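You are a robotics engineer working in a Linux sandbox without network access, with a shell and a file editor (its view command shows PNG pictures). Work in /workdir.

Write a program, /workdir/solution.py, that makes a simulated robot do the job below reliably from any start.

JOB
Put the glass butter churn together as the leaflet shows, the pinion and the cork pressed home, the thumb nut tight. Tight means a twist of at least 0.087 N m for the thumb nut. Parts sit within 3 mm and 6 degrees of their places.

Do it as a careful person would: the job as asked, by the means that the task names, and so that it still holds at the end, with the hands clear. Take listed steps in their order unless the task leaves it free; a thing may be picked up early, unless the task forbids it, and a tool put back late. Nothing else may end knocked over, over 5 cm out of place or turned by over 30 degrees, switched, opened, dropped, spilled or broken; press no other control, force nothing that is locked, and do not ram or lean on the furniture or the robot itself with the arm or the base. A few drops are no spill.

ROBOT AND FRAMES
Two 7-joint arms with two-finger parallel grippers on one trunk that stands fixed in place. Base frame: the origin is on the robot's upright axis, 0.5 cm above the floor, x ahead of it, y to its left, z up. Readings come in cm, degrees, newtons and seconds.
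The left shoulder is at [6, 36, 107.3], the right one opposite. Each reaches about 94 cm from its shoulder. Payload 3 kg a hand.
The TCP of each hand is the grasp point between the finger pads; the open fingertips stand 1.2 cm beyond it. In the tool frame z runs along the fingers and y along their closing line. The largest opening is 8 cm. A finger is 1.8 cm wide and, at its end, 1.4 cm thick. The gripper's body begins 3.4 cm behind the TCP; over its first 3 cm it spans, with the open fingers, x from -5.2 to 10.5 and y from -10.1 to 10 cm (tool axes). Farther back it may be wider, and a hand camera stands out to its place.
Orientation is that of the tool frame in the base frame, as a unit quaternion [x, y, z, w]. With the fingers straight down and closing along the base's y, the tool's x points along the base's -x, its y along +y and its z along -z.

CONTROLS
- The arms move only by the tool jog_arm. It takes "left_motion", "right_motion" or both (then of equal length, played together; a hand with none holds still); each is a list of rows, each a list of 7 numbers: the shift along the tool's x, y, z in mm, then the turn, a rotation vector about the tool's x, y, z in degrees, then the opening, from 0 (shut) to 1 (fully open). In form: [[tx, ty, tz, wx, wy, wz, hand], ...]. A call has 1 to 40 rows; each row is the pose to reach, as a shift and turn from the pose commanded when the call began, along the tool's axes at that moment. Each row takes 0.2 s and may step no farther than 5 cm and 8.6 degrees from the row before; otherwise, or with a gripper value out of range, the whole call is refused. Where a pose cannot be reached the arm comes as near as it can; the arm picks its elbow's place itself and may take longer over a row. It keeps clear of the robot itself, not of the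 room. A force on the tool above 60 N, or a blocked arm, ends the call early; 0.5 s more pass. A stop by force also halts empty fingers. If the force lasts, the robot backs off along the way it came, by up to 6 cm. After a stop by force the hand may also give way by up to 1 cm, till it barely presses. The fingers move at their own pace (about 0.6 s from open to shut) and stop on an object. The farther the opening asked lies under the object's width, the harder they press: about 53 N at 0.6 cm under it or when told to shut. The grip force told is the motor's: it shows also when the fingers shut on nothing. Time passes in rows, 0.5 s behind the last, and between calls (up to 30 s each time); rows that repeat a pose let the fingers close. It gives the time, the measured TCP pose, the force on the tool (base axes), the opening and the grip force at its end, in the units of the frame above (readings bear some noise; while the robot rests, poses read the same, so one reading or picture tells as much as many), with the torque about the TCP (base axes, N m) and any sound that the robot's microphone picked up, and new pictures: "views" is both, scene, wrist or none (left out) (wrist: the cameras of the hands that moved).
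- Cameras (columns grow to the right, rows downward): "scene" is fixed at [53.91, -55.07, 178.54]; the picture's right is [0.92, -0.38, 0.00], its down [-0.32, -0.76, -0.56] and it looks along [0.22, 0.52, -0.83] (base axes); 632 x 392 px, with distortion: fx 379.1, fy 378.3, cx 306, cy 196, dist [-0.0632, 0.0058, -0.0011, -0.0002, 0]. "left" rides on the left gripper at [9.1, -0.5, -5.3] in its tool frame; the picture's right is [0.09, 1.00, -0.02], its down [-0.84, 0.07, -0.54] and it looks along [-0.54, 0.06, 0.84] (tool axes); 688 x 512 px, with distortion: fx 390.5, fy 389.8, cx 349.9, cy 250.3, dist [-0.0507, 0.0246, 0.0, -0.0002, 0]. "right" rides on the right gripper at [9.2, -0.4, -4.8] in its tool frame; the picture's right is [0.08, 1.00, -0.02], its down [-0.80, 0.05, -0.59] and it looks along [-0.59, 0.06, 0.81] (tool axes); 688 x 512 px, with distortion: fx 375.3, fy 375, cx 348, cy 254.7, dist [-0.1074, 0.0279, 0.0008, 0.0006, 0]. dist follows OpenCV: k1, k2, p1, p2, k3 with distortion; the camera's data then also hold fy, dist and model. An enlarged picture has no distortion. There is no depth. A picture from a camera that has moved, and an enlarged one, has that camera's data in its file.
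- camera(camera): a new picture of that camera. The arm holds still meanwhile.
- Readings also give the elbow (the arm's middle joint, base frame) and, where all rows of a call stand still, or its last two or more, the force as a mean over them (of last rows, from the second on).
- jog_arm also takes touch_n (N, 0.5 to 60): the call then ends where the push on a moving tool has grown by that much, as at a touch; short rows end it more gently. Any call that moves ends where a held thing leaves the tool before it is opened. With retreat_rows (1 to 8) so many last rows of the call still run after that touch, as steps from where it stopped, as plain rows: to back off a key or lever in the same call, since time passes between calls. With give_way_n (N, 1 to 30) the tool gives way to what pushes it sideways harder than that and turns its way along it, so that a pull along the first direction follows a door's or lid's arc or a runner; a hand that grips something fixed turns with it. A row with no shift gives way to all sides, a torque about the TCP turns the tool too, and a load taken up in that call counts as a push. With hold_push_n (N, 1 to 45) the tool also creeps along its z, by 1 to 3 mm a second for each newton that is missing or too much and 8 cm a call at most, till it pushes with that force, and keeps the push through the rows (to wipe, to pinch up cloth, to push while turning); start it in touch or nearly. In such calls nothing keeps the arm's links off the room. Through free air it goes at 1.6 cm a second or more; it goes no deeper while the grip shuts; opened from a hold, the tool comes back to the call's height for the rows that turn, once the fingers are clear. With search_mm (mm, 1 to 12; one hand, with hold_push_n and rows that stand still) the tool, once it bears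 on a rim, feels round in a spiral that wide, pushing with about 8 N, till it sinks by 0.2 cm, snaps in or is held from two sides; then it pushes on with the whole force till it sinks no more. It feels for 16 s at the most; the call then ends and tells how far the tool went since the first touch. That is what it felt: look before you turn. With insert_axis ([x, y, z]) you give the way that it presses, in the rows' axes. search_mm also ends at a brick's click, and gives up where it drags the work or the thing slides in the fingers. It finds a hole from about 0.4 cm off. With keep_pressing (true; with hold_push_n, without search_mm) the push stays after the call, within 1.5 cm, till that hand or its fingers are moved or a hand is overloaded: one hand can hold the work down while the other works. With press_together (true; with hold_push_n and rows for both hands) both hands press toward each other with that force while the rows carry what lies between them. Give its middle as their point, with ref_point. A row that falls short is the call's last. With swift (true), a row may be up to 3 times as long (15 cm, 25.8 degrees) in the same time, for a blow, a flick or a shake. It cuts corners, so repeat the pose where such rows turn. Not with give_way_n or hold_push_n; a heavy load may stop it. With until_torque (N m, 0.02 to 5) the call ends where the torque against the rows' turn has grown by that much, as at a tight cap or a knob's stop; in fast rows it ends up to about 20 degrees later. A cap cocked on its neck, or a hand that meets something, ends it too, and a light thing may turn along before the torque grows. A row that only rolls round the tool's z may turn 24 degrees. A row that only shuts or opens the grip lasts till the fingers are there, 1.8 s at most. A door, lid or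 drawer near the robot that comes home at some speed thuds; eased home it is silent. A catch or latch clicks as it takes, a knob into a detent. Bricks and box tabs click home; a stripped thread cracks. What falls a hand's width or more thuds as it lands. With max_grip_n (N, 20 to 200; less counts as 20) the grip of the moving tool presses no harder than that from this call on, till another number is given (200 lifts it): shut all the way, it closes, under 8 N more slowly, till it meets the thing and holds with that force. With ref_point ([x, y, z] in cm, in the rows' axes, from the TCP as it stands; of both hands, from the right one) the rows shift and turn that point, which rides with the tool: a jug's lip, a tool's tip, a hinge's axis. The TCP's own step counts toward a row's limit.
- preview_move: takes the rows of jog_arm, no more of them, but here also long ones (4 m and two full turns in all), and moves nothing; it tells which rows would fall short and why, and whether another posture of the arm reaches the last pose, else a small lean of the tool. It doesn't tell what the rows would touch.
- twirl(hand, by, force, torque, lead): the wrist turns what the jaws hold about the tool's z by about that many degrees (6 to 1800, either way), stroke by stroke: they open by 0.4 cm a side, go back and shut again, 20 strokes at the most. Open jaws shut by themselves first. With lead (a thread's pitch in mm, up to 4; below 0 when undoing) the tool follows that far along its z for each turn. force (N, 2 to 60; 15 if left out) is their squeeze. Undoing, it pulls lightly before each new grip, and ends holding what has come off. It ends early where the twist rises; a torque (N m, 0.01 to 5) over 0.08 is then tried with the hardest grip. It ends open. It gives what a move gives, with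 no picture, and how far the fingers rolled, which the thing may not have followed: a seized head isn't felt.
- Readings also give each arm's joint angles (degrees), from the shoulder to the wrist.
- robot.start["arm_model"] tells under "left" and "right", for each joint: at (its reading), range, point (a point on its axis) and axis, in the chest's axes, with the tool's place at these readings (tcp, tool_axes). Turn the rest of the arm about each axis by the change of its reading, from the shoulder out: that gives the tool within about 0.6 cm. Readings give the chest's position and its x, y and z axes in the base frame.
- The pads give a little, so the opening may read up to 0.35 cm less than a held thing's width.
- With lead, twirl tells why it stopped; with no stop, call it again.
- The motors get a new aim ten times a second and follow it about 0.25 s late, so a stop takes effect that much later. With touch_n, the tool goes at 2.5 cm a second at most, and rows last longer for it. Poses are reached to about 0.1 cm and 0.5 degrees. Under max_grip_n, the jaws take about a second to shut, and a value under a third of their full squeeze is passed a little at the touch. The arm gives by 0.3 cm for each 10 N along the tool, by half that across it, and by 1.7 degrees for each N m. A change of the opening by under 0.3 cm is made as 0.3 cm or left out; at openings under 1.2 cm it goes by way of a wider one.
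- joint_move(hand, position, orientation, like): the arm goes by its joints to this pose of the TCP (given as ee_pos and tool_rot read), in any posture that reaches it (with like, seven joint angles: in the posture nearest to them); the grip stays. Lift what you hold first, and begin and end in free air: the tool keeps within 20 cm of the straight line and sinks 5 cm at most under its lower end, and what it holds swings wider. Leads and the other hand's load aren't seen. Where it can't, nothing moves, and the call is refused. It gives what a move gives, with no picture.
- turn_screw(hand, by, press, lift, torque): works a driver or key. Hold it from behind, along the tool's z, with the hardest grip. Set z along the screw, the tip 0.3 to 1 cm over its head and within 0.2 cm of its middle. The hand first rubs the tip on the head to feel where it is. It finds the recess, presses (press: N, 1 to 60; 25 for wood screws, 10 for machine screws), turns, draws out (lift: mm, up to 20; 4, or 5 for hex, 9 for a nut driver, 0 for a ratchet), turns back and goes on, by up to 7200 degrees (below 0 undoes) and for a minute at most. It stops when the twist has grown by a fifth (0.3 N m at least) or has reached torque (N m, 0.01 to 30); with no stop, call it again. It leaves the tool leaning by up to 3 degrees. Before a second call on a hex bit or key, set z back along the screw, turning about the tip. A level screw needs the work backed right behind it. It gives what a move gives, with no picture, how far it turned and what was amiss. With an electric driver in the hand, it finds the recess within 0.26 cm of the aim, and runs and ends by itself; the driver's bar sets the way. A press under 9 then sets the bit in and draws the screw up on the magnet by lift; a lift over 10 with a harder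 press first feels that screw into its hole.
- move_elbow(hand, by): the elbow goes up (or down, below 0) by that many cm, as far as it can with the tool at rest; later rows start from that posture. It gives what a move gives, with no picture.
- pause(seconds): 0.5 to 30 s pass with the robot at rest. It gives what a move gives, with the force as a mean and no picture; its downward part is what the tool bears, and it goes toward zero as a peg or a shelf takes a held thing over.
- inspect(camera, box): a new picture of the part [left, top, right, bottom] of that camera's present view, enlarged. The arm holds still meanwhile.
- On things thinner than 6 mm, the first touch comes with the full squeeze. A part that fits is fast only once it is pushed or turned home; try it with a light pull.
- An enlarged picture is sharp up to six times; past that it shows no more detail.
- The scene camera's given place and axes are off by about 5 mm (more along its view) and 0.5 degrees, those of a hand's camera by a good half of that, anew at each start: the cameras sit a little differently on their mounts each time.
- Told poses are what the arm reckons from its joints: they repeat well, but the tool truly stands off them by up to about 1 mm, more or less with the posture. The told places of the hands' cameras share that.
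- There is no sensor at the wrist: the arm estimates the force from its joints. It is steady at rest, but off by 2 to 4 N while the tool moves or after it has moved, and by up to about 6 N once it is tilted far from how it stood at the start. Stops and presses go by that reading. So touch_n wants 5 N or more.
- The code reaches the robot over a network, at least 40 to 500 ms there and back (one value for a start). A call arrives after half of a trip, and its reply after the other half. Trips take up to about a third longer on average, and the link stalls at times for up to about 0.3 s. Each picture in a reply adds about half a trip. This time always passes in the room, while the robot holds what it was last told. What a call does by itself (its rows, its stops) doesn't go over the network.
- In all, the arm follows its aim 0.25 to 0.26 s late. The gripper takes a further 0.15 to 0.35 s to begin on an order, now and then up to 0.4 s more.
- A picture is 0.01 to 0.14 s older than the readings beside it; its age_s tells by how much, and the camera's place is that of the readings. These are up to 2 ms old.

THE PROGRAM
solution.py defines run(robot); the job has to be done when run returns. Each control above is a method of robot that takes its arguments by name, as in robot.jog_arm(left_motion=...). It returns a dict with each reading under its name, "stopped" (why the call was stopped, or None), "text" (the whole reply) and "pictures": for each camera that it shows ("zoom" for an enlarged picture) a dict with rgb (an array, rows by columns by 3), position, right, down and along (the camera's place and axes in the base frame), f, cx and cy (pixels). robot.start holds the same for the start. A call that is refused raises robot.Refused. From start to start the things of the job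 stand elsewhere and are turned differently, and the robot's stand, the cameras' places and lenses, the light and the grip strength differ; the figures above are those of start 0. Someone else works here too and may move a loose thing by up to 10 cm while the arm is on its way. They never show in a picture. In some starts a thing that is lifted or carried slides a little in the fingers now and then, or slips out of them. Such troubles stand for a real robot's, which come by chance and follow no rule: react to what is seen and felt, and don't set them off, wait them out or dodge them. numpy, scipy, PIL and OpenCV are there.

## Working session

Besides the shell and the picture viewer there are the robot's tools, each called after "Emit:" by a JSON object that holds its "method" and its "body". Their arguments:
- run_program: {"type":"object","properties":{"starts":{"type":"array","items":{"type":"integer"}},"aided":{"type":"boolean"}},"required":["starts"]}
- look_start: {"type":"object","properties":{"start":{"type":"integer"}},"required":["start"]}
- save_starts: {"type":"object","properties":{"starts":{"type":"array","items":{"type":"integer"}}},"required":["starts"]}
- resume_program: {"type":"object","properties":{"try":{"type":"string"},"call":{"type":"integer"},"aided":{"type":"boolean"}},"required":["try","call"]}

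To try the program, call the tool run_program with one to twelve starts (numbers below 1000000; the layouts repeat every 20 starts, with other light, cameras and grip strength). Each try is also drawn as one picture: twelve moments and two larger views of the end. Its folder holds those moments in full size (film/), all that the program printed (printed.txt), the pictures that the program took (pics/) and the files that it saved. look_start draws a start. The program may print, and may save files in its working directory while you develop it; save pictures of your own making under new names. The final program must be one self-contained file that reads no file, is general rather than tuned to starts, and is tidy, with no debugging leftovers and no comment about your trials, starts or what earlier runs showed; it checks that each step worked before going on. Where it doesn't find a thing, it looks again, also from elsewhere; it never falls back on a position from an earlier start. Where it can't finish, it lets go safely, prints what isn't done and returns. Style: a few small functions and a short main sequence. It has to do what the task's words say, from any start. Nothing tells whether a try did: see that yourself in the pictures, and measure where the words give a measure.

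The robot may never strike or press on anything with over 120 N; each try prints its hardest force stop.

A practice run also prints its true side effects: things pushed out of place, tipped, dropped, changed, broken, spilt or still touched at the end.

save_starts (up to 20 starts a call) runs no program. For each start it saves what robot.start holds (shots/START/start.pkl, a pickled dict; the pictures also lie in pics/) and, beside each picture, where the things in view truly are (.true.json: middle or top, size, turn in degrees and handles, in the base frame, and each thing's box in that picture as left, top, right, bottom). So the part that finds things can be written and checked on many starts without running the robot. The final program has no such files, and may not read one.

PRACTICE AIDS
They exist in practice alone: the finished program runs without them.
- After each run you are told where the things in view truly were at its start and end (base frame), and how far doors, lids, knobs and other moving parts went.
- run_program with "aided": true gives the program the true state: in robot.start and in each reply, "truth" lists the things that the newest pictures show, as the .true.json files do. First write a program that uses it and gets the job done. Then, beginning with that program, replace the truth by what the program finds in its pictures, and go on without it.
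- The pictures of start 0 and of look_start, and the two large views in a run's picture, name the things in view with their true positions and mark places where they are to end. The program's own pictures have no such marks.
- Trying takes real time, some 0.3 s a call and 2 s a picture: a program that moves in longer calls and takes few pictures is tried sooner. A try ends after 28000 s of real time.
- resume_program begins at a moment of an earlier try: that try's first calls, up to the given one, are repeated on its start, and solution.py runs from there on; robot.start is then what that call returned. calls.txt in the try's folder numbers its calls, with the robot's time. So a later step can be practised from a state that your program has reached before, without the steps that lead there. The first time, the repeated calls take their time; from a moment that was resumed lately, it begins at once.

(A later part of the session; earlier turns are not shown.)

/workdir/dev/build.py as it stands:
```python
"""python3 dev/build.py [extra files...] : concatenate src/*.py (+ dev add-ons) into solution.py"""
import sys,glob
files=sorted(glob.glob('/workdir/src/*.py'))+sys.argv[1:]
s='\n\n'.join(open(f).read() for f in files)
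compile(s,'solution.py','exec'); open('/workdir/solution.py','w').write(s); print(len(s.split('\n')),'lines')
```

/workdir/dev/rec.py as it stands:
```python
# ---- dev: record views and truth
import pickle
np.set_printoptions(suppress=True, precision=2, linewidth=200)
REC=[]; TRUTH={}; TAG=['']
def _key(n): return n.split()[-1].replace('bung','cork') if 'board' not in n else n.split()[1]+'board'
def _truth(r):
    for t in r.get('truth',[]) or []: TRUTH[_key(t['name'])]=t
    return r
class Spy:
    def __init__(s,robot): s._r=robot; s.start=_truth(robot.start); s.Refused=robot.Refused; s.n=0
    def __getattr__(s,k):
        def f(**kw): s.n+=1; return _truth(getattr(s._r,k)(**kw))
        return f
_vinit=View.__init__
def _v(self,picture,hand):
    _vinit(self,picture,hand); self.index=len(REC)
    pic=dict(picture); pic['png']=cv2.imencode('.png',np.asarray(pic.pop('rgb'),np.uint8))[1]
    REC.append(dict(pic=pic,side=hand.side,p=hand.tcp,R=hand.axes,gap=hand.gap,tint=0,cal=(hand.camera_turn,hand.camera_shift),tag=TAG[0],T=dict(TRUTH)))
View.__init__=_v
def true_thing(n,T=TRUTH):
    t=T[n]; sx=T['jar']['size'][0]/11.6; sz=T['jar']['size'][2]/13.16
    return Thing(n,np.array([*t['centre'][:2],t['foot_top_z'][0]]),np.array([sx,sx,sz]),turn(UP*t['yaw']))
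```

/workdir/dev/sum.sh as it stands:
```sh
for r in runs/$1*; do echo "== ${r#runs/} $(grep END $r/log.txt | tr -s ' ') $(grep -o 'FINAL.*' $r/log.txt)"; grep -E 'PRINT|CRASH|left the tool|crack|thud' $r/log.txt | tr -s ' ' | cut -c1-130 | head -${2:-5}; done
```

View /tmp/a.png

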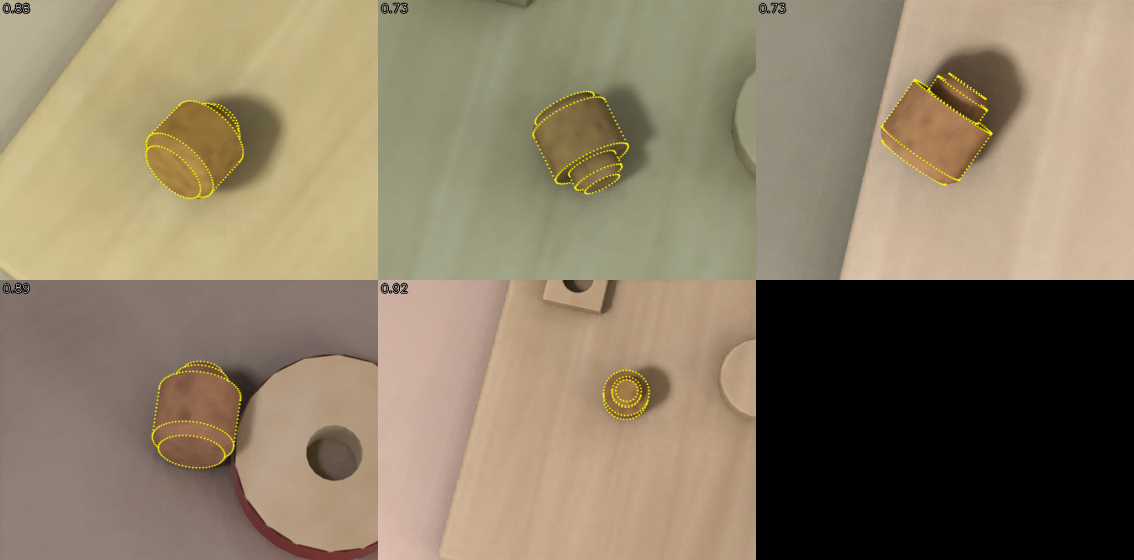

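```bash
cd /workdir
python3 dev/build.py dev/rec.py dev/log.py
```

```text
1463 lines
```

Emit:
{"method": "run_program", "body": {"starts": [97,98,99,100,101,102,103,104,105,106,92,95], "aided": true}}

```text
start 97: the program ran to its end; ended at 853 s after 537 calls; force stops 0; side effects: none; picture: runs/040_start97/film.png
truly, at the start (base frame, cm): butter churn jar middle [65.4, 3.4, 100.5], turned 19.0 degrees; churn paddle middle [72.6, 30.9, 103.4], turned -76.0 degrees; churn lid middle [67.1, 18.2, 97.6], turned -130.0 degrees; crank wheel middle [64.8, -24.0, 99.1], turned 145.0 degrees; steel washer middle [67.0, -33.1, 95.8], turned -5.0 degrees; cork bung middle [68.7, -14.6, 95.9], turned -5.0 degrees; brass pinion middle [57.9, -14.0, 95.5], turned -114.0 degrees; thumb nut middle [58.7, -32.3, 95.4], turned -41.0 degrees; churn gear board middle [62.9, -23.9, 94.5], turned -95.0 degrees; churn lid board middle [70.0, 23.7, 95.3], turned -96.0 degrees
truly, at the end (base frame, cm): butter churn jar middle [65.6, 6.2, 100.5], turned -10.0 degrees; churn paddle middle [65.5, 6.2, 103.4], turned -132.0 degrees; churn lid middle [65.6, 6.2, 109.8], turned -44.0 degrees; crank wheel middle [68.8, 3.2, 113.6], turned -27.0 degrees; cork bung middle [63.5, 8.3, 108.9], turned -62.0 degrees; brass pinion middle [65.5, 6.2, 111.2], turned -128.0 degrees; thumb nut middle [68.6, 3.3, 112.9], turned 64.0 degrees; churn gear board middle [62.9, -23.9, 94.5], turned -95.0 degrees; churn lid board middle [70.2, 24.3, 95.3], turned -96.0 degrees; apple ring middle [84.4, -28.2, 93.7], turned -6.0 degrees; apple ring middle [84.7, -20.4, 93.8], turned -6.0 degrees; lettuce heart middle [94.1, 51.9, 96.2], turned -5.0 degrees; apple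 ring middle [85.0, -12.6, 93.8], turned -6.0 degrees
truly, parts that move: larder cupboard drawer slides from 0 (shut) to 622 (open) mm: 0 at the start, 0 to 0 on the way, 0 at the end; linen unit top drawer slides from 0 (shut) to 622 (open) mm: 0 at the start, 0 to 0 on the way, 0 at the end; fruit dryer heat dial turns from 0 (shut) to 210 (open) degrees: 0 at the start, 0 to 0 on the way, 0 at the end; fruit dryer top tray slides from 0 (shut) to 172 (open) mm: 0 at the start, 0 to 0 on the way, 0 at the end; fruit dryer bottom tray slides from 0 (shut) to 172 (open) mm: 0 at the start, 0 to 0 on the way, 0 at the end; fruit dryer middle tray slides from 0 (shut) to 172 (open) mm: 0 at the start, 0 to 0 on the way, 0 at the end

start 98: the program ran to its end; ended at 902 s after 697 calls; force stops 0; side effects: none; picture: runs/040_start98/film.png
truly, at the start (base frame, cm): butter churn jar middle [70.9, 13.2, 89.8], turned -119.0 degrees; churn paddle middle [63.6, 42.6, 92.2], turned 121.0 degrees; churn lid middle [63.5, 31.9, 87.3], turned -25.0 degrees; crank wheel middle [69.5, -15.0, 88.5], turned 143.0 degrees; steel washer middle [71.2, -23.2, 85.7], turned -7.0 degrees; cork bung middle [73.3, -6.6, 85.8], turned 155.0 degrees; brass pinion middle [63.4, -8.0, 85.4], turned -75.0 degrees; thumb nut middle [62.1, -21.2, 85.4], turned -131.0 degrees; churn gear board middle [67.8, -14.8, 84.6], turned -97.0 degrees; churn lid board middle [63.4, 34.7, 85.3], turned -86.0 degrees; apple ring middle [85.9, -14.3, 84.0], turned 6.0 degrees; breakfast bowl middle [83.4, 30.5, 87.2], turned 6.0 degrees; apple ring middle [84.8, -7.3, 84.0], turned 6.0 degrees; apple ring middle [83.6, -0.4, 84.0], turned -174.0 degrees
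truly, at the end (base frame, cm): butter churn jar middle [70.8, 15.2, 89.8], turned -132.0 degrees; churn paddle middle [70.9, 15.1, 92.2], turned 81.0 degrees; churn lid middle [70.9, 15.2, 97.7], turned -24.0 degrees; crank wheel middle [74.4, 13.6, 101.0], turned -8.0 degrees; cork bung middle [68.5, 16.3, 96.9], turned 106.0 degrees; brass pinion middle [70.9, 15.1, 98.9], turned -80.0 degrees; thumb nut middle [74.3, 13.7, 100.3], turned -168.0 degrees; churn lid board middle [63.4, 34.7, 85.3], turned -86.0 degrees; lettuce heart middle [79.6, 58.3, 86.0], turned 5.0 degrees; churn gear board middle [67.8, -14.8, 84.6], turned -97.0 degrees; lettuce heart middle [78.8, 66.3, 86.2], turned 5.0 degrees; salad tray middle [79.3, 62.8, 84.4], turned -84.0 degrees; breakfast bowl middle [83.4, 30.5, 87.2], turned 6.0 degrees; apple ring middle [85.9, -14.3, 84.0], turned 6.0 degrees
truly, parts that move: kitchen scale tare button slides from 0 (shut) to 2 (open) mm: -0 at the start, -0 to -0 on the way, -0 at the end; salad spinner crank turns from 0 (shut) to 360 (open) degrees: -0 at the start, -0 to -0 on the way, -0 at the end; fruit dryer top tray slides from 0 (shut) to 154 (open) mm: 0 at the start, 0 to 0 on the way, 0 at the end; fruit dryer heat dial turns from 0 (shut) to 210 (open) degrees: 0 at the start, 0 to 0 on the way, 0 at the end; larder cupboard drawer slides from 0 (shut) to 559 (open) mm: 0 at the start, 0 to 0 on the way, 0 at the end; linen unit second drawer slides from 0 (shut) to 559 (open) mm: 0 at the start, 0 to 0 on the way, 0 at the end; fruit dryer bottom tray slides from 0 (shut) to 154 (open) mm: 0 at the start, 0 to 0 on the way, 0 at the end; fruit dryer middle tray slides from 0 (shut) to 154 (open) mm: 0 at the start, 0 to 0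 on the way, 0 at the end

start 99: the program ran to its end; ended at 924 s after 551 calls; force stops 0; side effects: none; picture: runs/040_start99/film.png
truly, at the start (base frame, cm): butter churn jar middle [70.1, -0.8, 98.4], turned 146.0 degrees; churn paddle middle [75.5, 37.7, 101.0], turned -63.0 degrees; churn lid middle [71.3, 20.2, 95.6], turned 64.0 degrees; crank wheel middle [76.0, -28.1, 97.0], turned 150.0 degrees; steel washer middle [79.3, -37.6, 93.9], turned 0.0 degrees; cork bung middle [79.4, -17.5, 94.0], turned 78.0 degrees; brass pinion middle [69.3, -16.4, 93.6], turned -24.0 degrees; thumb nut middle [68.4, -35.5, 93.6], turned -90.0 degrees; churn gear board middle [74.0, -28.1, 92.7], turned -90.0 degrees
truly, at the end (base frame, cm): butter churn jar middle [69.8, 0.6, 98.4], turned 133.0 degrees; churn paddle middle [69.8, 0.6, 101.0], turned -106.0 degrees; churn lid middle [69.9, 0.6, 107.0], turned 7.0 degrees; crank wheel middle [74.6, 1.1, 110.6], turned 4.0 degrees; cork bung middle [66.8, 0.2, 106.2], turned 69.0 degrees; brass pinion middle [69.8, 0.6, 108.3], turned -24.0 degrees; thumb nut middle [74.4, 1.1, 109.9], turned -130.0 degrees; churn gear board middle [74.0, -28.1, 92.7], turned -90.0 degrees; churn lid board middle [73.7, 28.2, 93.4], turned -99.0 degrees; apple ring middle [91.3, -31.1, 92.0], turned -2.0 degrees; apple ring middle [91.1, -23.4, 92.0], turned -2.0 degrees; lettuce heart middle [95.1, 48.7, 94.4], turned 0.0 degrees
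truly, parts that move: linen unit top drawer slides from 0 (shut) to 615 (open) mm: 0 at the start, 0 to 0 on the way, 0 at the end; larder cupboard drawer slides from 0 (shut) to 615 (open) mm: 0 at the start, 0 to 0 on the way, 0 at the end; fruit dryer heat dial turns from 0 (shut) to 210 (open) degrees: 0 at the start, 0 to 0 on the way, 0 at the end; fruit dryer top tray slides from 0 (shut) to 173 (open) mm: 0 at the start, 0 to 0 on the way, 0 at the end; fruit dryer middle tray slides from 0 (shut) to 173 (open) mm: 0 at the start, 0 to 0 on the way, 0 at the end; fruit dryer bottom tray slides from 0 (shut) to 173 (open) mm: 0 at the start, 0 to 0 on the way, 0 at the end

start 100: the program ran to its end; ended at 830 s after 533 calls; force stops 0; side effects: none; picture: runs/040_start100/film.png
truly, at the start (base frame, cm): butter churn jar middle [74.2, -1.8, 89.0], turned -174.0 degrees; churn paddle middle [72.4, 32.0, 91.3], turned 119.0 degrees; churn lid middle [69.7, 22.2, 86.6], turned 137.0 degrees; crank wheel middle [72.2, -27.2, 87.8], turned 147.0 degrees; steel washer middle [74.5, -35.5, 85.1], turned -3.0 degrees; cork bung middle [75.5, -18.4, 85.2], turned -125.0 degrees; brass pinion middle [65.5, -16.7, 84.9], turned 60.0 degrees; thumb nut middle [64.6, -35.7, 84.8], turned 95.0 degrees; churn lid board middle [69.3, 26.1, 84.7], turned -86.0 degrees; churn gear board middle [70.5, -27.1, 84.1], turned -93.0 degrees; breakfast bowl middle [89.3, 15.8, 86.5], turned 1.0 degrees; lettuce heart middle [87.5, 43.6, 85.8], turned 3.0 degrees; apple ring middle [87.9, -21.9, 83.5], turned 1.0 degrees; apple ring middle [88.6, -28.9, 83.5], turned 1.0 degrees; apple ring middle [87.3, -15.0, 83.5], turned 1.0 degrees
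truly, at the end (base frame, cm): butter churn jar middle [74.2, -0.5, 89.0], turned 174.0 degrees; churn paddle middle [74.2, -0.5, 91.3], turned 82.0 degrees; churn lid middle [74.2, -0.6, 96.5], turned -1.0 degrees; crank wheel middle [78.2, -0.7, 99.6], turned 2.0 degrees; cork bung middle [71.5, -0.6, 95.8], turned -140.0 degrees; brass pinion middle [74.2, -0.5, 97.6], turned 56.0 degrees; thumb nut middle [78.1, -0.7, 99.0], turned 64.0 degrees; churn gear board middle [70.5, -27.1, 84.1], turned -93.0 degrees; churn lid board middle [69.3, 26.1, 84.7], turned -86.0 degrees; lettuce heart middle [87.2, 51.3, 86.0], turned 1.0 degrees; lettuce heart middle [87.5, 43.6, 85.8], turned 3.0 degrees; salad tray middle [87.5, 48.3, 83.9], turned -88.0 degrees; apple ring middle [88.6, -28.9, 83.5], turned 1.0 degrees; apple ring middle [87.9, -21.9, 83.5], turned 1.0 degrees; apple ring middle [87.3, -15.0, 83.5], turned 1.0 degrees
truly, parts that move: kitchen scale tare button slides from 0 (shut) to 2 (open) mm: -0 at the start, -0 to -0 on the way, -0 at the end; linen unit second drawer slides from 0 (shut) to 558 (open) mm: 0 at the start, 0 to 0 on the way, 0 at the end; salad spinner crank turns from 0 (shut) to 360 (open) degrees: -0 at the start, -0 to -0 on the way, -0 at the end; salad spinner lid turns from 0 (shut) to 96 (open) degrees: -0 at the start, -0 to -0 on the way, -0 at the end; fruit dryer heat dial turns from 0 (shut) to 210 (open) degrees: 0 at the start, 0 to 0 on the way, 0 at the end; fruit dryer top tray slides from 0 (shut) to 165 (open) mm: 0 at the start, 0 to 0 on the way, 0 at the end; larder cupboard drawer slides from 0 (shut) to 558 (open) mm: 0 at the start, 0 to 0 on the way, 0 at the end; fruit dryer bottom tray slides from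 0 (shut) to 165 (open) mm: 0 at the start, 0 to 0 on the way, 0 at the end

start 101: the program ran to its end; ended at 755 s after 542 calls; force stops 0; side effects: none; picture: runs/040_start101/film.png
truly, at the start (base frame, cm): butter churn jar middle [72.4, -10.7, 103.5], turned 59.0 degrees; churn paddle middle [74.7, 30.7, 106.3], turned 137.0 degrees; churn lid middle [69.2, 15.9, 100.6], turned 177.0 degrees; crank wheel middle [70.7, -38.3, 102.1], turned 142.0 degrees; steel washer middle [72.6, -47.9, 98.8], turned -8.0 degrees; cork bung middle [75.2, -28.7, 98.9], turned 153.0 degrees; brass pinion middle [65.3, -30.1, 98.5], turned -171.0 degrees; thumb nut middle [63.2, -48.0, 98.4], turned -80.0 degrees; churn gear board middle [68.8, -38.1, 97.5], turned -98.0 degrees; churn lid board middle [70.4, 23.6, 98.3], turned -93.0 degrees; apple ring middle [88.3, -42.0, 96.8], turned -4.0 degrees; apple ring middle [88.4, -33.9, 96.8], turned -4.0 degrees
truly, at the end (base frame, cm): butter churn jar middle [72.1, -9.4, 103.5], turned 47.0 degrees; churn paddle middle [72.1, -9.4, 106.3], turned 94.0 degrees; churn lid middle [72.1, -9.3, 112.6], turned -1.0 degrees; crank wheel middle [76.6, -9.5, 116.3], turned 8.0 degrees; cork bung middle [69.0, -9.3, 111.7], turned 145.0 degrees; brass pinion middle [72.1, -9.4, 113.9], turned -127.0 degrees; thumb nut middle [76.5, -9.4, 115.6], turned -40.0 degrees; churn gear board middle [68.8, -38.0, 97.5], turned -98.0 degrees; churn lid board middle [70.4, 23.6, 98.3], turned -93.0 degrees; apple ring middle [88.4, -33.9, 96.8], turned -4.0 degrees; apple ring middle [88.3, -42.0, 96.8], turned -4.0 degrees; apple ring middle [88.2, -24.3, 96.8], turned -27.0 degrees; lettuce heart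 middle [96.2, 50.4, 99.7], turned -5.0 degrees; lettuce heart middle [95.6, 41.8, 99.4], turned -3.0 degrees
truly, parts that move: larder cupboard drawer slides from 0 (shut) to 647 (open) mm: 0 at the start, 0 to 0 on the way, 0 at the end; fruit dryer heat dial turns from 0 (shut) to 210 (open) degrees: 0 at the start, 0 to 0 on the way, 0 at the end; kitchen scale tare button slides from 0 (shut) to 2 (open) mm: -0 at the start, -0 to -0 on the way, -0 at the end; fruit dryer bottom tray slides from 0 (shut) to 176 (open) mm: 0 at the start, 0 to 0 on the way, 0 at the end; fruit dryer middle tray slides from 0 (shut) to 176 (open) mm: 0 at the start, 0 to 0 on the way, 0 at the end; fruit dryer top tray slides from 0 (shut) to 176 (open) mm: 0 at the start, 0 to 0 on the way, 0 at the end

start 102: the program ran to its end; ended at 759 s after 577 calls; force stops 0; side effects: none; picture: runs/040_start102/film.png
truly, at the start (base frame, cm): butter churn jar middle [70.9, -4.1, 103.2], turned 153.0 degrees; churn paddle middle [77.5, 30.5, 106.1], turned -87.0 degrees; churn lid middle [71.7, 17.0, 100.2], turned -3.0 degrees; crank wheel middle [72.1, -28.7, 101.7], turned 153.0 degrees; steel washer middle [76.2, -38.7, 98.2], turned 3.0 degrees; cork bung middle [75.0, -17.2, 98.4], turned -167.0 degrees; brass pinion middle [63.4, -16.2, 97.9], turned 35.0 degrees; thumb nut middle [66.1, -36.0, 97.9], turned 50.0 degrees; churn gear board middle [69.9, -28.9, 96.9], turned -87.0 degrees; churn lid board middle [72.6, 24.6, 97.7], turned -102.0 degrees
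truly, at the end (base frame, cm): butter churn jar middle [70.7, -1.9, 103.2], turned 135.0 degrees; churn paddle middle [70.8, -1.9, 106.1], turned -133.0 degrees; churn lid middle [70.8, -1.8, 112.8], turned -7.0 degrees; crank wheel middle [75.8, -2.4, 116.7], turned -3.0 degrees; cork bung middle [67.4, -1.4, 111.8], turned 151.0 degrees; brass pinion middle [70.8, -1.9, 114.2], turned 31.0 degrees; thumb nut middle [75.7, -2.4, 115.9], turned 170.0 degrees; churn gear board middle [69.9, -28.9, 96.9], turned -87.0 degrees; churn lid board middle [72.6, 24.6, 97.7], turned -102.0 degrees; apple ring middle [88.4, -35.1, 96.2], turned -4.0 degrees; apple ring middle [88.4, -27.0, 96.1], turned 176.0 degrees; apple ring middle [88.3, -19.0, 96.1], turned -4.0 degrees; lettuce heart middle [94.7, 48.1, 98.7], turned -2.0 degrees; lettuce heart middle [95.1, 57.5, 98.9], turned -4.0 degrees
truly, parts that move: linen unit top drawer slides from 0 (shut) to 644 (open) mm: 0 at the start, 0 to 0 on the way, 0 at the end; larder cupboard drawer slides from 0 (shut) to 644 (open) mm: 0 at the start, 0 to 0 on the way, 0 at the end; fruit dryer heat dial turns from 0 (shut) to 210 (open) degrees: 0 at the start, 0 to 0 on the way, 0 at the end; fruit dryer top tray slides from 0 (shut) to 191 (open) mm: 0 at the start, 0 to 0 on the way, 0 at the end; fruit dryer middle tray slides from 0 (shut) to 191 (open) mm: 0 at the start, 0 to 0 on the way, 0 at the end; fruit dryer bottom tray slides from 0 (shut) to 191 (open) mm: 0 at the start, 0 to 0 on the way, 0 at the end

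start 103: the program ran to its end; ended at 899 s after 602 calls; force stops 0; side effects: none; picture: runs/040_start103/film.png
truly, at the start (base frame, cm): butter churn jar middle [75.6, 15.9, 89.8], turned -29.0 degrees; churn paddle middle [83.0, 39.8, 92.4], turned -91.0 degrees; churn lid middle [75.5, 28.1, 87.2], turned 144.0 degrees; crank wheel middle [78.5, -13.4, 88.5], turned 164.0 degrees; steel washer middle [83.0, -20.4, 85.5], turned 14.0 degrees; cork bung middle [79.0, -4.4, 85.6], turned 14.0 degrees; brass pinion middle [72.5, -7.6, 85.2], turned 72.0 degrees; thumb nut middle [72.1, -21.7, 85.2], turned 152.0 degrees; churn gear board middle [76.9, -13.9, 84.3], turned -76.0 degrees; apple ring middle [93.2, -15.6, 83.6], turned -2.0 degrees
truly, at the end (base frame, cm): butter churn jar middle [75.2, 17.4, 89.8], turned -44.0 degrees; churn paddle middle [75.1, 17.4, 92.4], turned -125.0 degrees; churn lid middle [75.2, 17.4, 98.3], turned -9.0 degrees; crank wheel middle [78.9, 16.9, 101.7], turned -1.0 degrees; steel washer middle [78.8, 16.9, 100.0], turned -14.0 degrees; cork bung middle [72.6, 17.9, 97.4], turned -17.0 degrees; brass pinion middle [75.1, 17.4, 99.5], turned 73.0 degrees; thumb nut middle [78.9, 16.8, 101.0], turned 41.0 degrees; churn lid board middle [79.1, 34.3, 85.0], turned -111.0 degrees; churn gear board middle [76.9, -13.9, 84.3], turned -76.0 degrees
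truly, parts that move: kitchen scale tare button slides from 0 (shut) to 2 (open) mm: -0 at the start, -0 to -0 on the way, -0 at the end; linen unit top drawer slides from 0 (shut) to 560 (open) mm: 0 at the start, 0 to 0 on the way, 0 at the end; larder cupboard drawer slides from 0 (shut) to 560 (open) mm: 0 at the start, 0 to 0 on the way, 0 at the end; salad spinner crank turns from 0 (shut) to 360 (open) degrees: -0 at the start, -0 to -0 on the way, -0 at the end; fruit dryer heat dial turns from 0 (shut) to 210 (open) degrees: 0 at the start, 0 to 0 on the way, 0 at the end; fruit dryer bottom tray slides from 0 (shut) to 168 (open) mm: 0 at the start, 0 to 0 on the way, 0 at the end; fruit dryer top tray slides from 0 (shut) to 168 (open) mm: 0 at the start, 0 to 0 on the way, 0 at the end; fruit dryer middle tray slides from 0 (shut) to 168 (open) mm: 0 at the start, 0 to 0 on the way, 0 at the end

start 104: the program ran to its end; ended at 847 s after 543 calls; force stops 0; side effects: none; picture: runs/040_start104/film.png
truly, at the start (base frame, cm): butter churn jar middle [73.7, 1.4, 91.0], turned -18.0 degrees; churn paddle middle [72.2, 28.7, 93.7], turned 87.0 degrees; churn lid middle [68.4, 17.1, 88.4], turned -150.0 degrees; crank wheel middle [73.2, -22.8, 89.7], turned 145.0 degrees; steel washer middle [75.3, -31.2, 86.7], turned -5.0 degrees; cork bung middle [76.7, -13.9, 86.8], turned 43.0 degrees; brass pinion middle [66.3, -12.2, 86.4], turned 133.0 degrees; thumb nut middle [67.5, -28.6, 86.4], turned -39.0 degrees; churn lid board middle [70.5, 24.6, 86.2], turned -93.0 degrees; churn gear board middle [71.5, -22.7, 85.5], turned -95.0 degrees; breakfast bowl middle [91.8, 19.1, 87.8], turned 0.0 degrees
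truly, at the end (base frame, cm): butter churn jar middle [73.7, 2.9, 91.0], turned -33.0 degrees; churn paddle middle [73.7, 2.9, 93.7], turned 51.0 degrees; churn lid middle [73.7, 3.0, 99.5], turned -20.0 degrees; crank wheel middle [77.5, 1.6, 103.0], turned -22.0 degrees; cork bung middle [71.1, 3.9, 98.7], turned 7.0 degrees; brass pinion middle [73.7, 2.9, 100.7], turned 58.0 degrees; thumb nut middle [77.4, 1.6, 102.3], turned 148.0 degrees; churn gear board middle [71.5, -22.7, 85.5], turned -95.0 degrees; churn lid board middle [70.6, 24.6, 86.2], turned -93.0 degrees; lettuce heart middle [90.8, 47.7, 86.9], turned 0.0 degrees; lettuce heart middle [90.7, 55.1, 87.1], turned 0.0 degrees; salad tray middle [90.8, 52.1, 85.3], turned -90.0 degrees; apple ring middle [90.0, -26.0, 84.9], turned 0.0 degrees; apple ring middle [89.6, -19.0, 84.9], turned 0.0 degrees
truly, parts that move: linen unit top drawer slides from 0 (shut) to 564 (open) mm: 0 at the start, 0 to 0 on the way, 0 at the end; larder cupboard drawer slides from 0 (shut) to 564 (open) mm: 0 at the start, 0 to 0 on the way, 0 at the end; fruit dryer top tray slides from 0 (shut) to 161 (open) mm: 0 at the start, 0 to 0 on the way, 0 at the end; fruit dryer heat dial turns from 0 (shut) to 210 (open) degrees: 0 at the start, 0 to 0 on the way, 0 at the end; fruit dryer middle tray slides from 0 (shut) to 161 (open) mm: 0 at the start, 0 to 0 on the way, 0 at the end; fruit dryer bottom tray slides from 0 (shut) to 161 (open) mm: 0 at the start, 0 to 0 on the way, 0 at the end

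start 105: the program ran to its end; ended at 734 s after 520 calls; force stops 0; side effects: none; picture: runs/040_start105/film.png
truly, at the start (base frame, cm): butter churn jar middle [70.0, 9.9, 103.2], turned -34.0 degrees; churn paddle middle [69.8, 50.2, 106.1], turned -3.0 degrees; churn lid middle [65.9, 32.9, 100.3], turned -1.0 degrees; crank wheel middle [69.6, -19.1, 101.8], turned 153.0 degrees; steel washer middle [73.6, -29.0, 98.5], turned 3.0 degrees; cork bung middle [72.4, -7.8, 98.6], turned -25.0 degrees; brass pinion middle [60.7, -9.3, 98.2], turned -42.0 degrees; thumb nut middle [64.7, -28.2, 98.1], turned 134.0 degrees; churn lid board middle [67.5, 40.0, 98.0], turned -93.0 degrees; breakfast bowl middle [89.2, 31.4, 99.7], turned 3.0 degrees; churn gear board middle [67.4, -19.3, 97.2], turned -87.0 degrees
truly, at the end (base frame, cm): butter churn jar middle [73.1, 14.0, 103.2], turned 11.0 degrees; churn paddle middle [73.0, 13.9, 106.1], turned 10.0 degrees; churn lid middle [73.0, 14.0, 112.5], turned 98.0 degrees; crank wheel middle [72.2, 18.9, 116.3], turned 123.0 degrees; steel washer middle [72.2, 18.8, 114.3], turned 115.0 degrees; cork bung middle [72.4, -7.8, 98.6], turned -25.0 degrees; brass pinion middle [73.0, 14.0, 113.8], turned 9.0 degrees; thumb nut middle [72.3, 18.8, 115.9], turned -117.0 degrees; churn lid board middle [67.5, 40.0, 98.0], turned -93.0 degrees; churn gear board middle [67.4, -19.3, 97.2], turned -87.0 degrees; lettuce heart middle [86.4, 63.0, 98.9], turned 4.0 degrees; breakfast bowl middle [89.2, 31.4, 99.7], turned 3.0 degrees; salad tray middle [86.3, 68.5, 97.0], turned -87.0 degrees; lettuce heart middle [85.9, 72.3, 99.2], turned 2.0 degrees; apple ring middle [89.7, -19.8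, 96.5], turned 3.0 degrees
truly, parts that move: linen unit top drawer slides from 0 (shut) to 639 (open) mm: 0 at the start, 0 to 0 on the way, 0 at the end; kitchen scale tare button slides from 0 (shut) to 2 (open) mm: -0 at the start, -0 to -0 on the way, -0 at the end; salad spinner crank turns from 0 (shut) to 360 (open) degrees: -0 at the start, -0 to -0 on the way, -0 at the end; fruit dryer heat dial turns from 0 (shut) to 210 (open) degrees: 0 at the start, 0 to 0 on the way, 0 at the end; fruit dryer top tray slides from 0 (shut) to 193 (open) mm: 0 at the start, 0 to 0 on the way, 0 at the end; fruit dryer middle tray slides from 0 (shut) to 193 (open) mm: 0 at the start, 0 to 0 on the way, 0 at the end; larder cupboard drawer slides from 0 (shut) to 639 (open) mm: 0 at the start, 0 to 0 on the way, 0 at the end; fruit dryer bottom tray slides from 0 (shut) to 193 (open) mm: 0 at the start, 0 to 0 on the way, 0 at the end

start 106: the program ran to its end; ended at 936 s after 662 calls; force stops 0; side effects: none; picture: runs/040_start106/film.png
truly, at the start (base frame, cm): butter churn jar middle [74.3, 11.4, 93.2], turned -127.0 degrees; churn paddle middle [72.3, 38.0, 95.5], turned -106.0 degrees; churn lid middle [67.7, 27.0, 90.8], turned 50.0 degrees; crank wheel middle [73.4, -14.7, 92.0], turned 165.0 degrees; steel washer middle [78.4, -22.0, 89.3], turned 15.0 degrees; cork bung middle [73.8, -5.0, 89.4], turned 15.0 degrees; brass pinion middle [65.6, -7.0, 89.0], turned 74.0 degrees; thumb nut middle [67.6, -24.3, 89.0], turned -151.0 degrees; churn lid board middle [68.8, 31.1, 88.9], turned -90.0 degrees; churn gear board middle [71.7, -15.2, 88.2], turned -75.0 degrees; breakfast bowl middle [88.8, 26.0, 91.0], turned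 2.0 degrees
truly, at the end (base frame, cm): butter churn jar middle [73.7, 12.1, 93.2], turned -131.0 degrees; churn paddle middle [73.6, 12.1, 95.5], turned -133.0 degrees; churn lid middle [73.7, 12.2, 100.8], turned -5.0 degrees; crank wheel middle [77.8, 11.9, 104.0], turned -6.0 degrees; cork bung middle [70.9, 12.4, 100.1], turned -13.0 degrees; brass pinion middle [73.6, 12.1, 101.9], turned 77.0 degrees; thumb nut middle [77.6, 11.8, 103.3], turned 170.0 degrees; churn lid board middle [68.8, 31.1, 88.9], turned -90.0 degrees; churn gear board middle [71.7, -15.2, 88.2], turned -75.0 degrees; lettuce heart middle [86.9, 55.2, 89.9], turned 3.0 degrees; lettuce heart middle [86.6, 62.5, 90.2], turned 1.0 degrees; salad tray middle [86.9, 59.7, 88.1], turned -88.0 degrees; apple ring middle [88.3, -20.2, 87.6], turned 2.0 degrees; breakfast bowl middle [88.8, 26.0, 91.0], turned 2.0 degrees
truly, parts that move: linen unit top drawer slides from 0 (shut) to 578 (open) mm: 0 at the start, 0 to 0 on the way, 0 at the end; kitchen scale tare button slides from 0 (shut) to 2 (open) mm: -0 at the start, -0 to -0 on the way, -0 at the end; salad spinner crank turns from 0 (shut) to 360 (open) degrees: -0 at the start, -0 to -0 on the way, -0 at the end; fruit dryer heat dial turns from 0 (shut) to 210 (open) degrees: 0 at the start, 0 to 0 on the way, 0 at the end; fruit dryer top tray slides from 0 (shut) to 165 (open) mm: 0 at the start, 0 to 0 on the way, 0 at the end; larder cupboard drawer slides from 0 (shut) to 578 (open) mm: 0 at the start, 0 to 0 on the way, 0 at the end; fruit dryer middle tray slides from 0 (shut) to 165 (open) mm: 0 at the start, 0 to 0 on the way, 0 at the end; fruit dryer bottom tray slides from 0 (shut) to 165 (open) mm: 0 at the start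, 0 to 0 on the way, 0 at the end

start 92: the program ran to its end; ended at 331 s after 175 calls; force stops 0; side effects: none; picture: runs/040_start92/film.png
truly, at the start (base frame, cm): butter churn jar middle [66.1, 1.3, 100.5], turned -69.0 degrees; churn paddle middle [69.2, 36.4, 103.1], turned 125.0 degrees; churn lid middle [64.9, 20.4, 97.9], turned -4.0 degrees; crank wheel middle [70.9, -26.6, 99.2], turned 47.0 degrees; steel washer middle [75.5, -35.2, 96.2], turned 2.0 degrees; cork bung middle [74.9, -16.1, 96.3], turned 2.0 degrees; brass pinion middle [66.9, -15.7, 95.9], turned 75.0 degrees; thumb nut middle [65.9, -37.4, 95.9], turned 106.0 degrees; churn lid board middle [68.3, 27.0, 95.7], turned -97.0 degrees; breakfast bowl middle [90.2, 18.5, 97.9], turned -2.0 degrees; churn gear board middle [70.2, -26.3, 95.0], turned -88.0 degrees
truly, at the end (base frame, cm): butter churn jar middle [66.1, 1.3, 100.5], turned -69.0 degrees; churn paddle middle [61.7, 18.8, 99.3], turned 122.0 degrees; churn lid middle [65.0, 20.4, 97.9], turned -2.0 degrees; crank wheel middle [70.9, -26.6, 99.2], turned 47.0 degrees; steel washer middle [75.5, -35.2, 96.2], turned 2.0 degrees; cork bung middle [74.9, -16.1, 96.3], turned 2.0 degrees; brass pinion middle [66.9, -15.7, 95.9], turned 75.0 degrees; thumb nut middle [65.9, -37.4, 95.9], turned 106.0 degrees; churn gear board middle [70.2, -26.3, 95.0], turned -88.0 degrees; churn lid board middle [68.3, 27.0, 95.7], turned -97.0 degrees; apple ring middle [86.3, -31.0, 94.4], turned -2.0 degrees; lettuce heart middle [90.1, 49.4, 97.0], turned 0.0 degrees; apple ring middle [86.1, -23.2, 94.4], turned 178.0 degrees; lettuce heart middle [90.3, 58.1, 97.2], turned -3.0 degrees; salad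 tray middle [90.5, 54.7, 94.9], turned -92.0 degrees; apple ring middle [85.8, -15.4, 94.4], turned -2.0 degrees
truly, parts that move: kitchen scale tare button slides from 0 (shut) to 2 (open) mm: -0 at the start, -0 to -0 on the way, -0 at the end; larder cupboard drawer slides from 0 (shut) to 620 (open) mm: 0 at the start, 0 to 0 on the way, 0 at the end

start 95: the program ran to its end; ended at 787 s after 564 calls; force stops 0; side effects: none; picture: runs/040_start95/film.png
truly, at the start (base frame, cm): butter churn jar middle [67.2, 14.2, 102.6], turned -99.0 degrees; churn paddle middle [67.3, 54.7, 105.4], turned 119.0 degrees; churn lid middle [66.2, 39.7, 99.7], turned 61.0 degrees; crank wheel middle [74.3, -12.3, 101.2], turned 153.0 degrees; steel washer middle [78.1, -22.3, 97.8], turned 5.0 degrees; cork bung middle [77.2, -1.1, 98.0], turned -129.0 degrees; brass pinion middle [67.8, -2.8, 97.6], turned 96.0 degrees; thumb nut middle [68.2, -19.7, 97.5], turned 171.0 degrees; churn gear board middle [72.2, -12.5, 96.6], turned -87.0 degrees; churn lid board middle [65.8, 48.1, 97.3], turned -83.0 degrees
truly, at the end (base frame, cm): butter churn jar middle [66.7, 15.3, 102.6], turned -109.0 degrees; churn paddle middle [66.7, 15.3, 105.4], turned 72.0 degrees; churn lid middle [66.8, 15.4, 111.8], turned -3.0 degrees; crank wheel middle [71.8, 15.2, 115.5], turned 0.0 degrees; cork bung middle [63.5, 15.5, 110.8], turned -153.0 degrees; brass pinion middle [66.7, 15.3, 113.1], turned 98.0 degrees; thumb nut middle [71.6, 15.2, 114.8], turned -61.0 degrees; churn lid board middle [65.8, 48.1, 97.3], turned -83.0 degrees; churn gear board middle [72.2, -12.5, 96.6], turned -87.0 degrees; breakfast bowl middle [88.7, 38.2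, 99.4], turned 7.0 degrees; lettuce heart middle [83.8, 69.7, 98.2], turned 7.0 degrees
truly, parts that move: linen unit top drawer slides from 0 (shut) to 639 (open) mm: 0 at the start, 0 to 0 on the way, 0 at the end; kitchen scale tare button slides from 0 (shut) to 2 (open) mm: -0 at the start, -0 to -0 on the way, -0 at the end; larder cupboard drawer slides from 0 (shut) to 639 (open) mm: 0 at the start, 0 to 0 on the way, 0 at the end; fruit dryer heat dial turns from 0 (shut) to 210 (open) degrees: 0 at the start, 0 to 0 on the way, 0 at the end; fruit dryer bottom tray slides from 0 (shut) to 167 (open) mm: 0 at the start, 0 to 0 on the way, 0 at the end; fruit dryer middle tray slides from 0 (shut) to 167 (open) mm: 0 at the start, 0 to 0 on the way, 0 at the end; fruit dryer top tray slides from 0 (shut) to 167 (open) mm: 0 at the start, 0 to 0 on the way, 0 at the end
```

```bash
cd /workdir && bash dev/sum.sh 040 9
```

```text
== 040_start100  825 #533 END cpu 47 pics 126 FINAL pad 0.0/+0.0/0 lid 0.1/-0.0/0 pin 0.1/-0.1/0 whe 0.1/-0.1/0 was 0.1/-0.0/0 nut 0.0/+0.0/0 cor 0.0/+0.0/0
== 040_start101  751 #542 END cpu 48 pics 133 FINAL pad 0.0/-0.1/0 lid 0.1/-0.1/0 pin 0.1/-0.1/0 whe 0.1/+0.1/0 was 0.1/+0.1/0 nut 0.0/+0.0/0 cor 0.1/+0.0/1
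== 040_start102  757 #577 END cpu 51 pics 145 FINAL pad 0.1/-0.0/0 lid 0.1/-0.1/0 pin 0.1/-0.1/0 whe 0.1/+0.1/0 was 0.1/+0.0/0 nut 0.0/+0.1/0 cor 0.0/+0.1/0
 698 #528 PRINT trouble: the pinion is not where it was
== 040_start103  897 #602 END cpu 52 pics 140 FINAL pad 0.1/+0.0/0 lid 0.0/-0.1/0 pin 0.1/-0.0/0 whe 0.1/+0.0/0 was 0.1/+0.0/0 nut 0.0/+0.1/0 cor 0.1/+0.0/0
 55 #46 PRINT trouble: the paddle has slid down in the fingers
 167 #118 jog set() row 3 (left hand): the held thing left the tool [75.49 28.1 97.41] f [2.0, -1.9, 0.6] gap 0.0
 167 #118 PRINT trouble: the left hand did not arrive: stopped in row 3 (left hand): the held thing left the tool; 
== 040_start104  846 #543 END cpu 49 pics 129 FINAL pad 0.0/+0.0/0 lid 0.1/+0.0/0 pin 0.1/-0.1/0 whe 0.1/+0.0/0 was 0.1/+0.0/0 nut 0.1/+0.0/0 cor 0.0/+0.0/0
== 040_start105  732 #520 END cpu 51 pics 125 FINAL pad 0.1/+0.0/0 lid 0.1/+0.0/0 pin 0.0/-0.1/0 whe 0.2/+0.0/0 was 0.1/+0.0/0 nut 0.1/+0.4/0 cor 18.5/-13.0/0
 72 #64 PRINT trouble: the jar is not where it was
 603 #434 PRINT trouble: the left hand does not get to its place
 620 #440 PRINT trouble: the pinion is not where it was
 631 #449 PRINT trouble: the wheel is not where it was
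 655 #467 PRINT trouble: the left hand does not get to its place
 681 #483 PRINT trouble: the left hand does not get to its place
 704 #499 PRINT trouble: the left hand does not get to its place
 727 #515 PRINT trouble: the left hand does not get to its place
 727 #515 PRINT Stopped, because the left hand does not get to its place. Not done: screw, cork.
== 040_start106  934 #662 END cpu 63 pics 173 FINAL pad 0.1/+0.0/0 lid 0.1/-0.0/0 pin 0.1/-0.1/0 whe 0.1/+0.0/0 was 0.0/-0.1/0 nut 0.1/+0.0/0 cor 0.0/-0.0/0
== 040_start92  330 #175 END cpu 131 pics 76 FINAL pad 18.0/-1.6/96 lid 19.1/-11.1/0 pin 36.1/-3.2/0 whe 46.9/-2.1/0 was 55.8/-3.3/0 nut 57.8/-4.7/0 cor 38.8/-0.7/0
 51 #50 jog set() row 4 (left hand): the held thing left the tool heard: thud [ 66.23 25.4 123.84] f [0.4, -1.5, 0.6] gap 0.0
 51 #50 PRINT trouble: the left hand did not arrive: stopped in row 4 (left hand): the held thing left the tool; 
 89 #71 PRINT trouble: the paddle does not lie still
 162 #111 PRINT trouble: the paddle is not where it was
 202 #126 PRINT trouble: the paddle is not where it was
 242 #141 PRINT trouble: the paddle is not where it was
 282 #156 PRINT trouble: the paddle is not where it was
 322 #171 PRINT trouble: the paddle is not where it was
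 322 #171 PRINT Stopped, because the paddle is not where it was. Not done: paddle, lid, pinion, wheel, washer, nut, screw, cork.
== 040_start95  786 #564 END cpu 52 pics 143 FINAL pad 0.0/+0.0/0 lid 0.1/-0.1/0 pin 0.1/-0.1/0 whe 0.2/-0.1/0 was 0.1/+0.0/0 nut 0.1/-0.0/0 cor 0.1/+0.0/0
== 040_start97  848 #537 END cpu 45 pics 123 FINAL pad 0.1/+0.0/0 lid 0.0/-0.1/0 pin 0.1/-0.0/0 whe 0.2/+0.0/0 was 0.0/-0.0/0 nut 0.0/+0.0/0 cor 0.1/+0.0/0
== 040_start98  900 #697 END cpu 63 pics 182 FINAL pad 0.1/-0.0/0 lid 0.1/-0.1/0 pin 0.1/-0.0/0 whe 0.1/+0.1/0 was 0.1/+0.1/0 nut 0.1/+0.1/0 cor 0.0/+0.1/1
== 040_start99  918 #551 END cpu 47 pics 134 FINAL pad 0.0/-0.0/0 lid 0.1/-0.1/0 pin 0.1/-0.0/0 whe 0.2/+0.0/0 was 0.1/-0.0/0 nut 0.1/+0.1/0 cor 0.1/-0.0/0
```

```bash
cd /workdir && grep -n "screw_nut" runs/040_start105/log.txt | head -2; awk '$1>=545 && $1<=660' runs/040_start105/log.txt | tr -s ' ' | cut -c1-150 | head -50; sed -n '426,436p' runs/040_start105/calls.txt | cut -c1-260
```

```text
192: 359 #292 > screw_nut 
243: 609 #438 > screw_nut 
 545 #400 glance wheel[ 80.69 7.5 112.97] y7 t0.3 ERR[-0.11 -0.1 0.17] y0 t0 v101 (wheel q0.86)
 545 #400 churn_swing -1.01 screwed 1057 tw -0.2 gap 2.77
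 556 #406 glance wheel[ 80.64 7.57 112.98] y8 t0.4 ERR[-0.06 -0.03 0.18] y1 t0 v102 (wheel q0.84)
 556 #406 churn_swing -0.62 screwed 1133 tw -0.23 gap 2.84
 569 #414 glance wheel[ 80.61 7.53 112.98] y9 t0.4 ERR[-0.09 -0.07 0.18] y1 t0 v103 (wheel q0.83)
 569 #414 churn_swing -0.99 screwed 1208 tw -0.31 gap 2.79
 582 #422 glance wheel[ 80.57 7.48 112.97] y9 t0.3 ERR[-0.13 -0.02 0.17] y0 t0 v104 (wheel q0.82)
 582 #422 churn_swing -0.75 screwed 1284 tw -0.08 gap 2.71
 591 #427 jog set() None : row 1 (row 1: the arm is stretched; short by 0.4 cm and 0.0 degrees) [ 80.71 7.72 116.52] f [0.9, -0.3, -0.7] gap 3.89
 597 #431 glance wheel[ 80.56 7.65 112.97] y15 t0.4 ERR[-0.14 -0.05 0.17] y-0 t0 v105 (wheel q0.87)
 597 #431 churn_swing -5.39 screwed 1360 tw -0.13 gap 2.82
 603 #434 jog set() None row 11 (row 11: the arm is stretched; short by 0.1 cm and 5.0 degrees) [ 80.74 7.56 116.48] f [-0.5, -0.8, 0.5] gap 3.92
 603 #434 PRINT trouble: the left hand does not get to its place
 603 #434 > recover 
 604 #435 jog set() None : row 1 (row 1: the arm is stretched; short by 1.8 cm and 0.0 degrees) [ 80.69 7.68 116.79] f [-0.5, -0.3, -0.4] gap 3.92
 609 #438 rest_at [ 57.01 48.07 121.32] [-118.0, 57.5, 122.3, 130.2, -60.2, 57.6, -153.9] None
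 609 #438 > screw_nut 
 620 #440 glance pinion[ 75.42 6.32 112.5 ] y118 t0.0 ERR[ 2.32 -7.68 -0.3 ] y109 t0 v106 (pinion q0.25) true [73.1, 14.0, 113.8] t0
 620 #440 PRINT trouble: the pinion is not where it was
 620 #440 > recover pinion
 624 #442 rest_at [ 57.02 48.01 121.25] [-118.5, 56.7, 122.3, 130.2, -59.2, 56.9, -154.6] None
 624 #442 > scan pinion
 628 #445 glance pinion[ 73.01 13.95 113.11] y10 t0.0 ERR[-0.09 -0.05 0.31] y1 t0 v108 (pinion q0.93)
 628 #445 > screw_nut 
 630 #447 glance pinion[ 73.11 14.12 113.12] y10 t0.0 ERR[0.01 0.12 0.32] y1 t0 v109 (pinion q0.90)
 631 #449 glance wheel[ 79.16 17.75 112.98] y140 t0.0 ERR[ 6.86 -1.25 0.18] y7 t0 v110 (wheel q0.31) true [72.3, 19.0, 116.3] t0
 631 #449 PRINT trouble: the wheel is not where it was
 631 #449 > recover wheel
 635 #451 rest_at [ 56.97 47.98 121.36] [-118.5, 56.8, 122.5, 130.3, -59.5, 57.2, -154.1] None
 635 #451 > scan wheel
 639 #454 glance wheel[ 72.37 18.9 113.02] y133 t0.0 ERR[ 0.07 -0.1 0.22] y0 t0 v112 (wheel q0.78)
 639 #454 > screw_nut 
 642 #457 glance pinion[ 73.06 14.08 113.14] y100 t0.0 ERR[-0.04 0.08 0.34] y91 t0 v113 (pinion q0.92)
 643 #459 glance wheel[ 72.4 18.88 113. ] y133 t0.0 ERR[ 0.1 -0.12 0.2 ] y0 t0 v114 (wheel q0.89)
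 643 #459 behold_churn 97.82 
 649 #461 jog set() None row 16 (row 16: the arm is stretched; short by 0.3 cm and 5.0 degrees) [ 71.02 18.52 123.1 ] f [-0.8, 0.1, -0.1] gap 3.92
 650 #463 glance wheel[ 72.41 18.93 112.97] y133 t0.0 ERR[ 0.11 -0.07 0.17] y0 t0 v115 (wheel q0.90)
 654 #466 settle 0.07 1
 655 #467 jog set() None : row 2 (row 2: the arm is stretched; short by 0.1 cm and 5.0 degrees) [ 72.43 18.92 116.43] f [0.5, 0.5, -1.4] gap 3.92
 655 #467 PRINT trouble: the left hand does not get to its place
 655 #467 > recover 
 656 #468 jog set() None : row 1 (row 1: the arm is stretched; short by 2.1 cm and 0.0 degrees) [ 72.34 18.98 116.64] f [0.2, -0.4, -1.5] gap 3.92
 660 #471 rest_at [ 57. 48.03 121.34] [-118.3, 56.9, 122.4, 130.1, -59.5, 57.4, -154.2] None
 660 #471 > screw_nut 
426 589.9 s jog_arm
427 590.7 s jog_arm
428 591.9 s jog_arm
429 593.3 s jog_arm
430 597.0 s jog_arm
431 597.1 s inspect
432 598.6 s jog_arm
433 600.0 s jog_arm
434 602.9 s jog_arm
435 603.9 s jog_arm
436 608.0 s jog_arm
```

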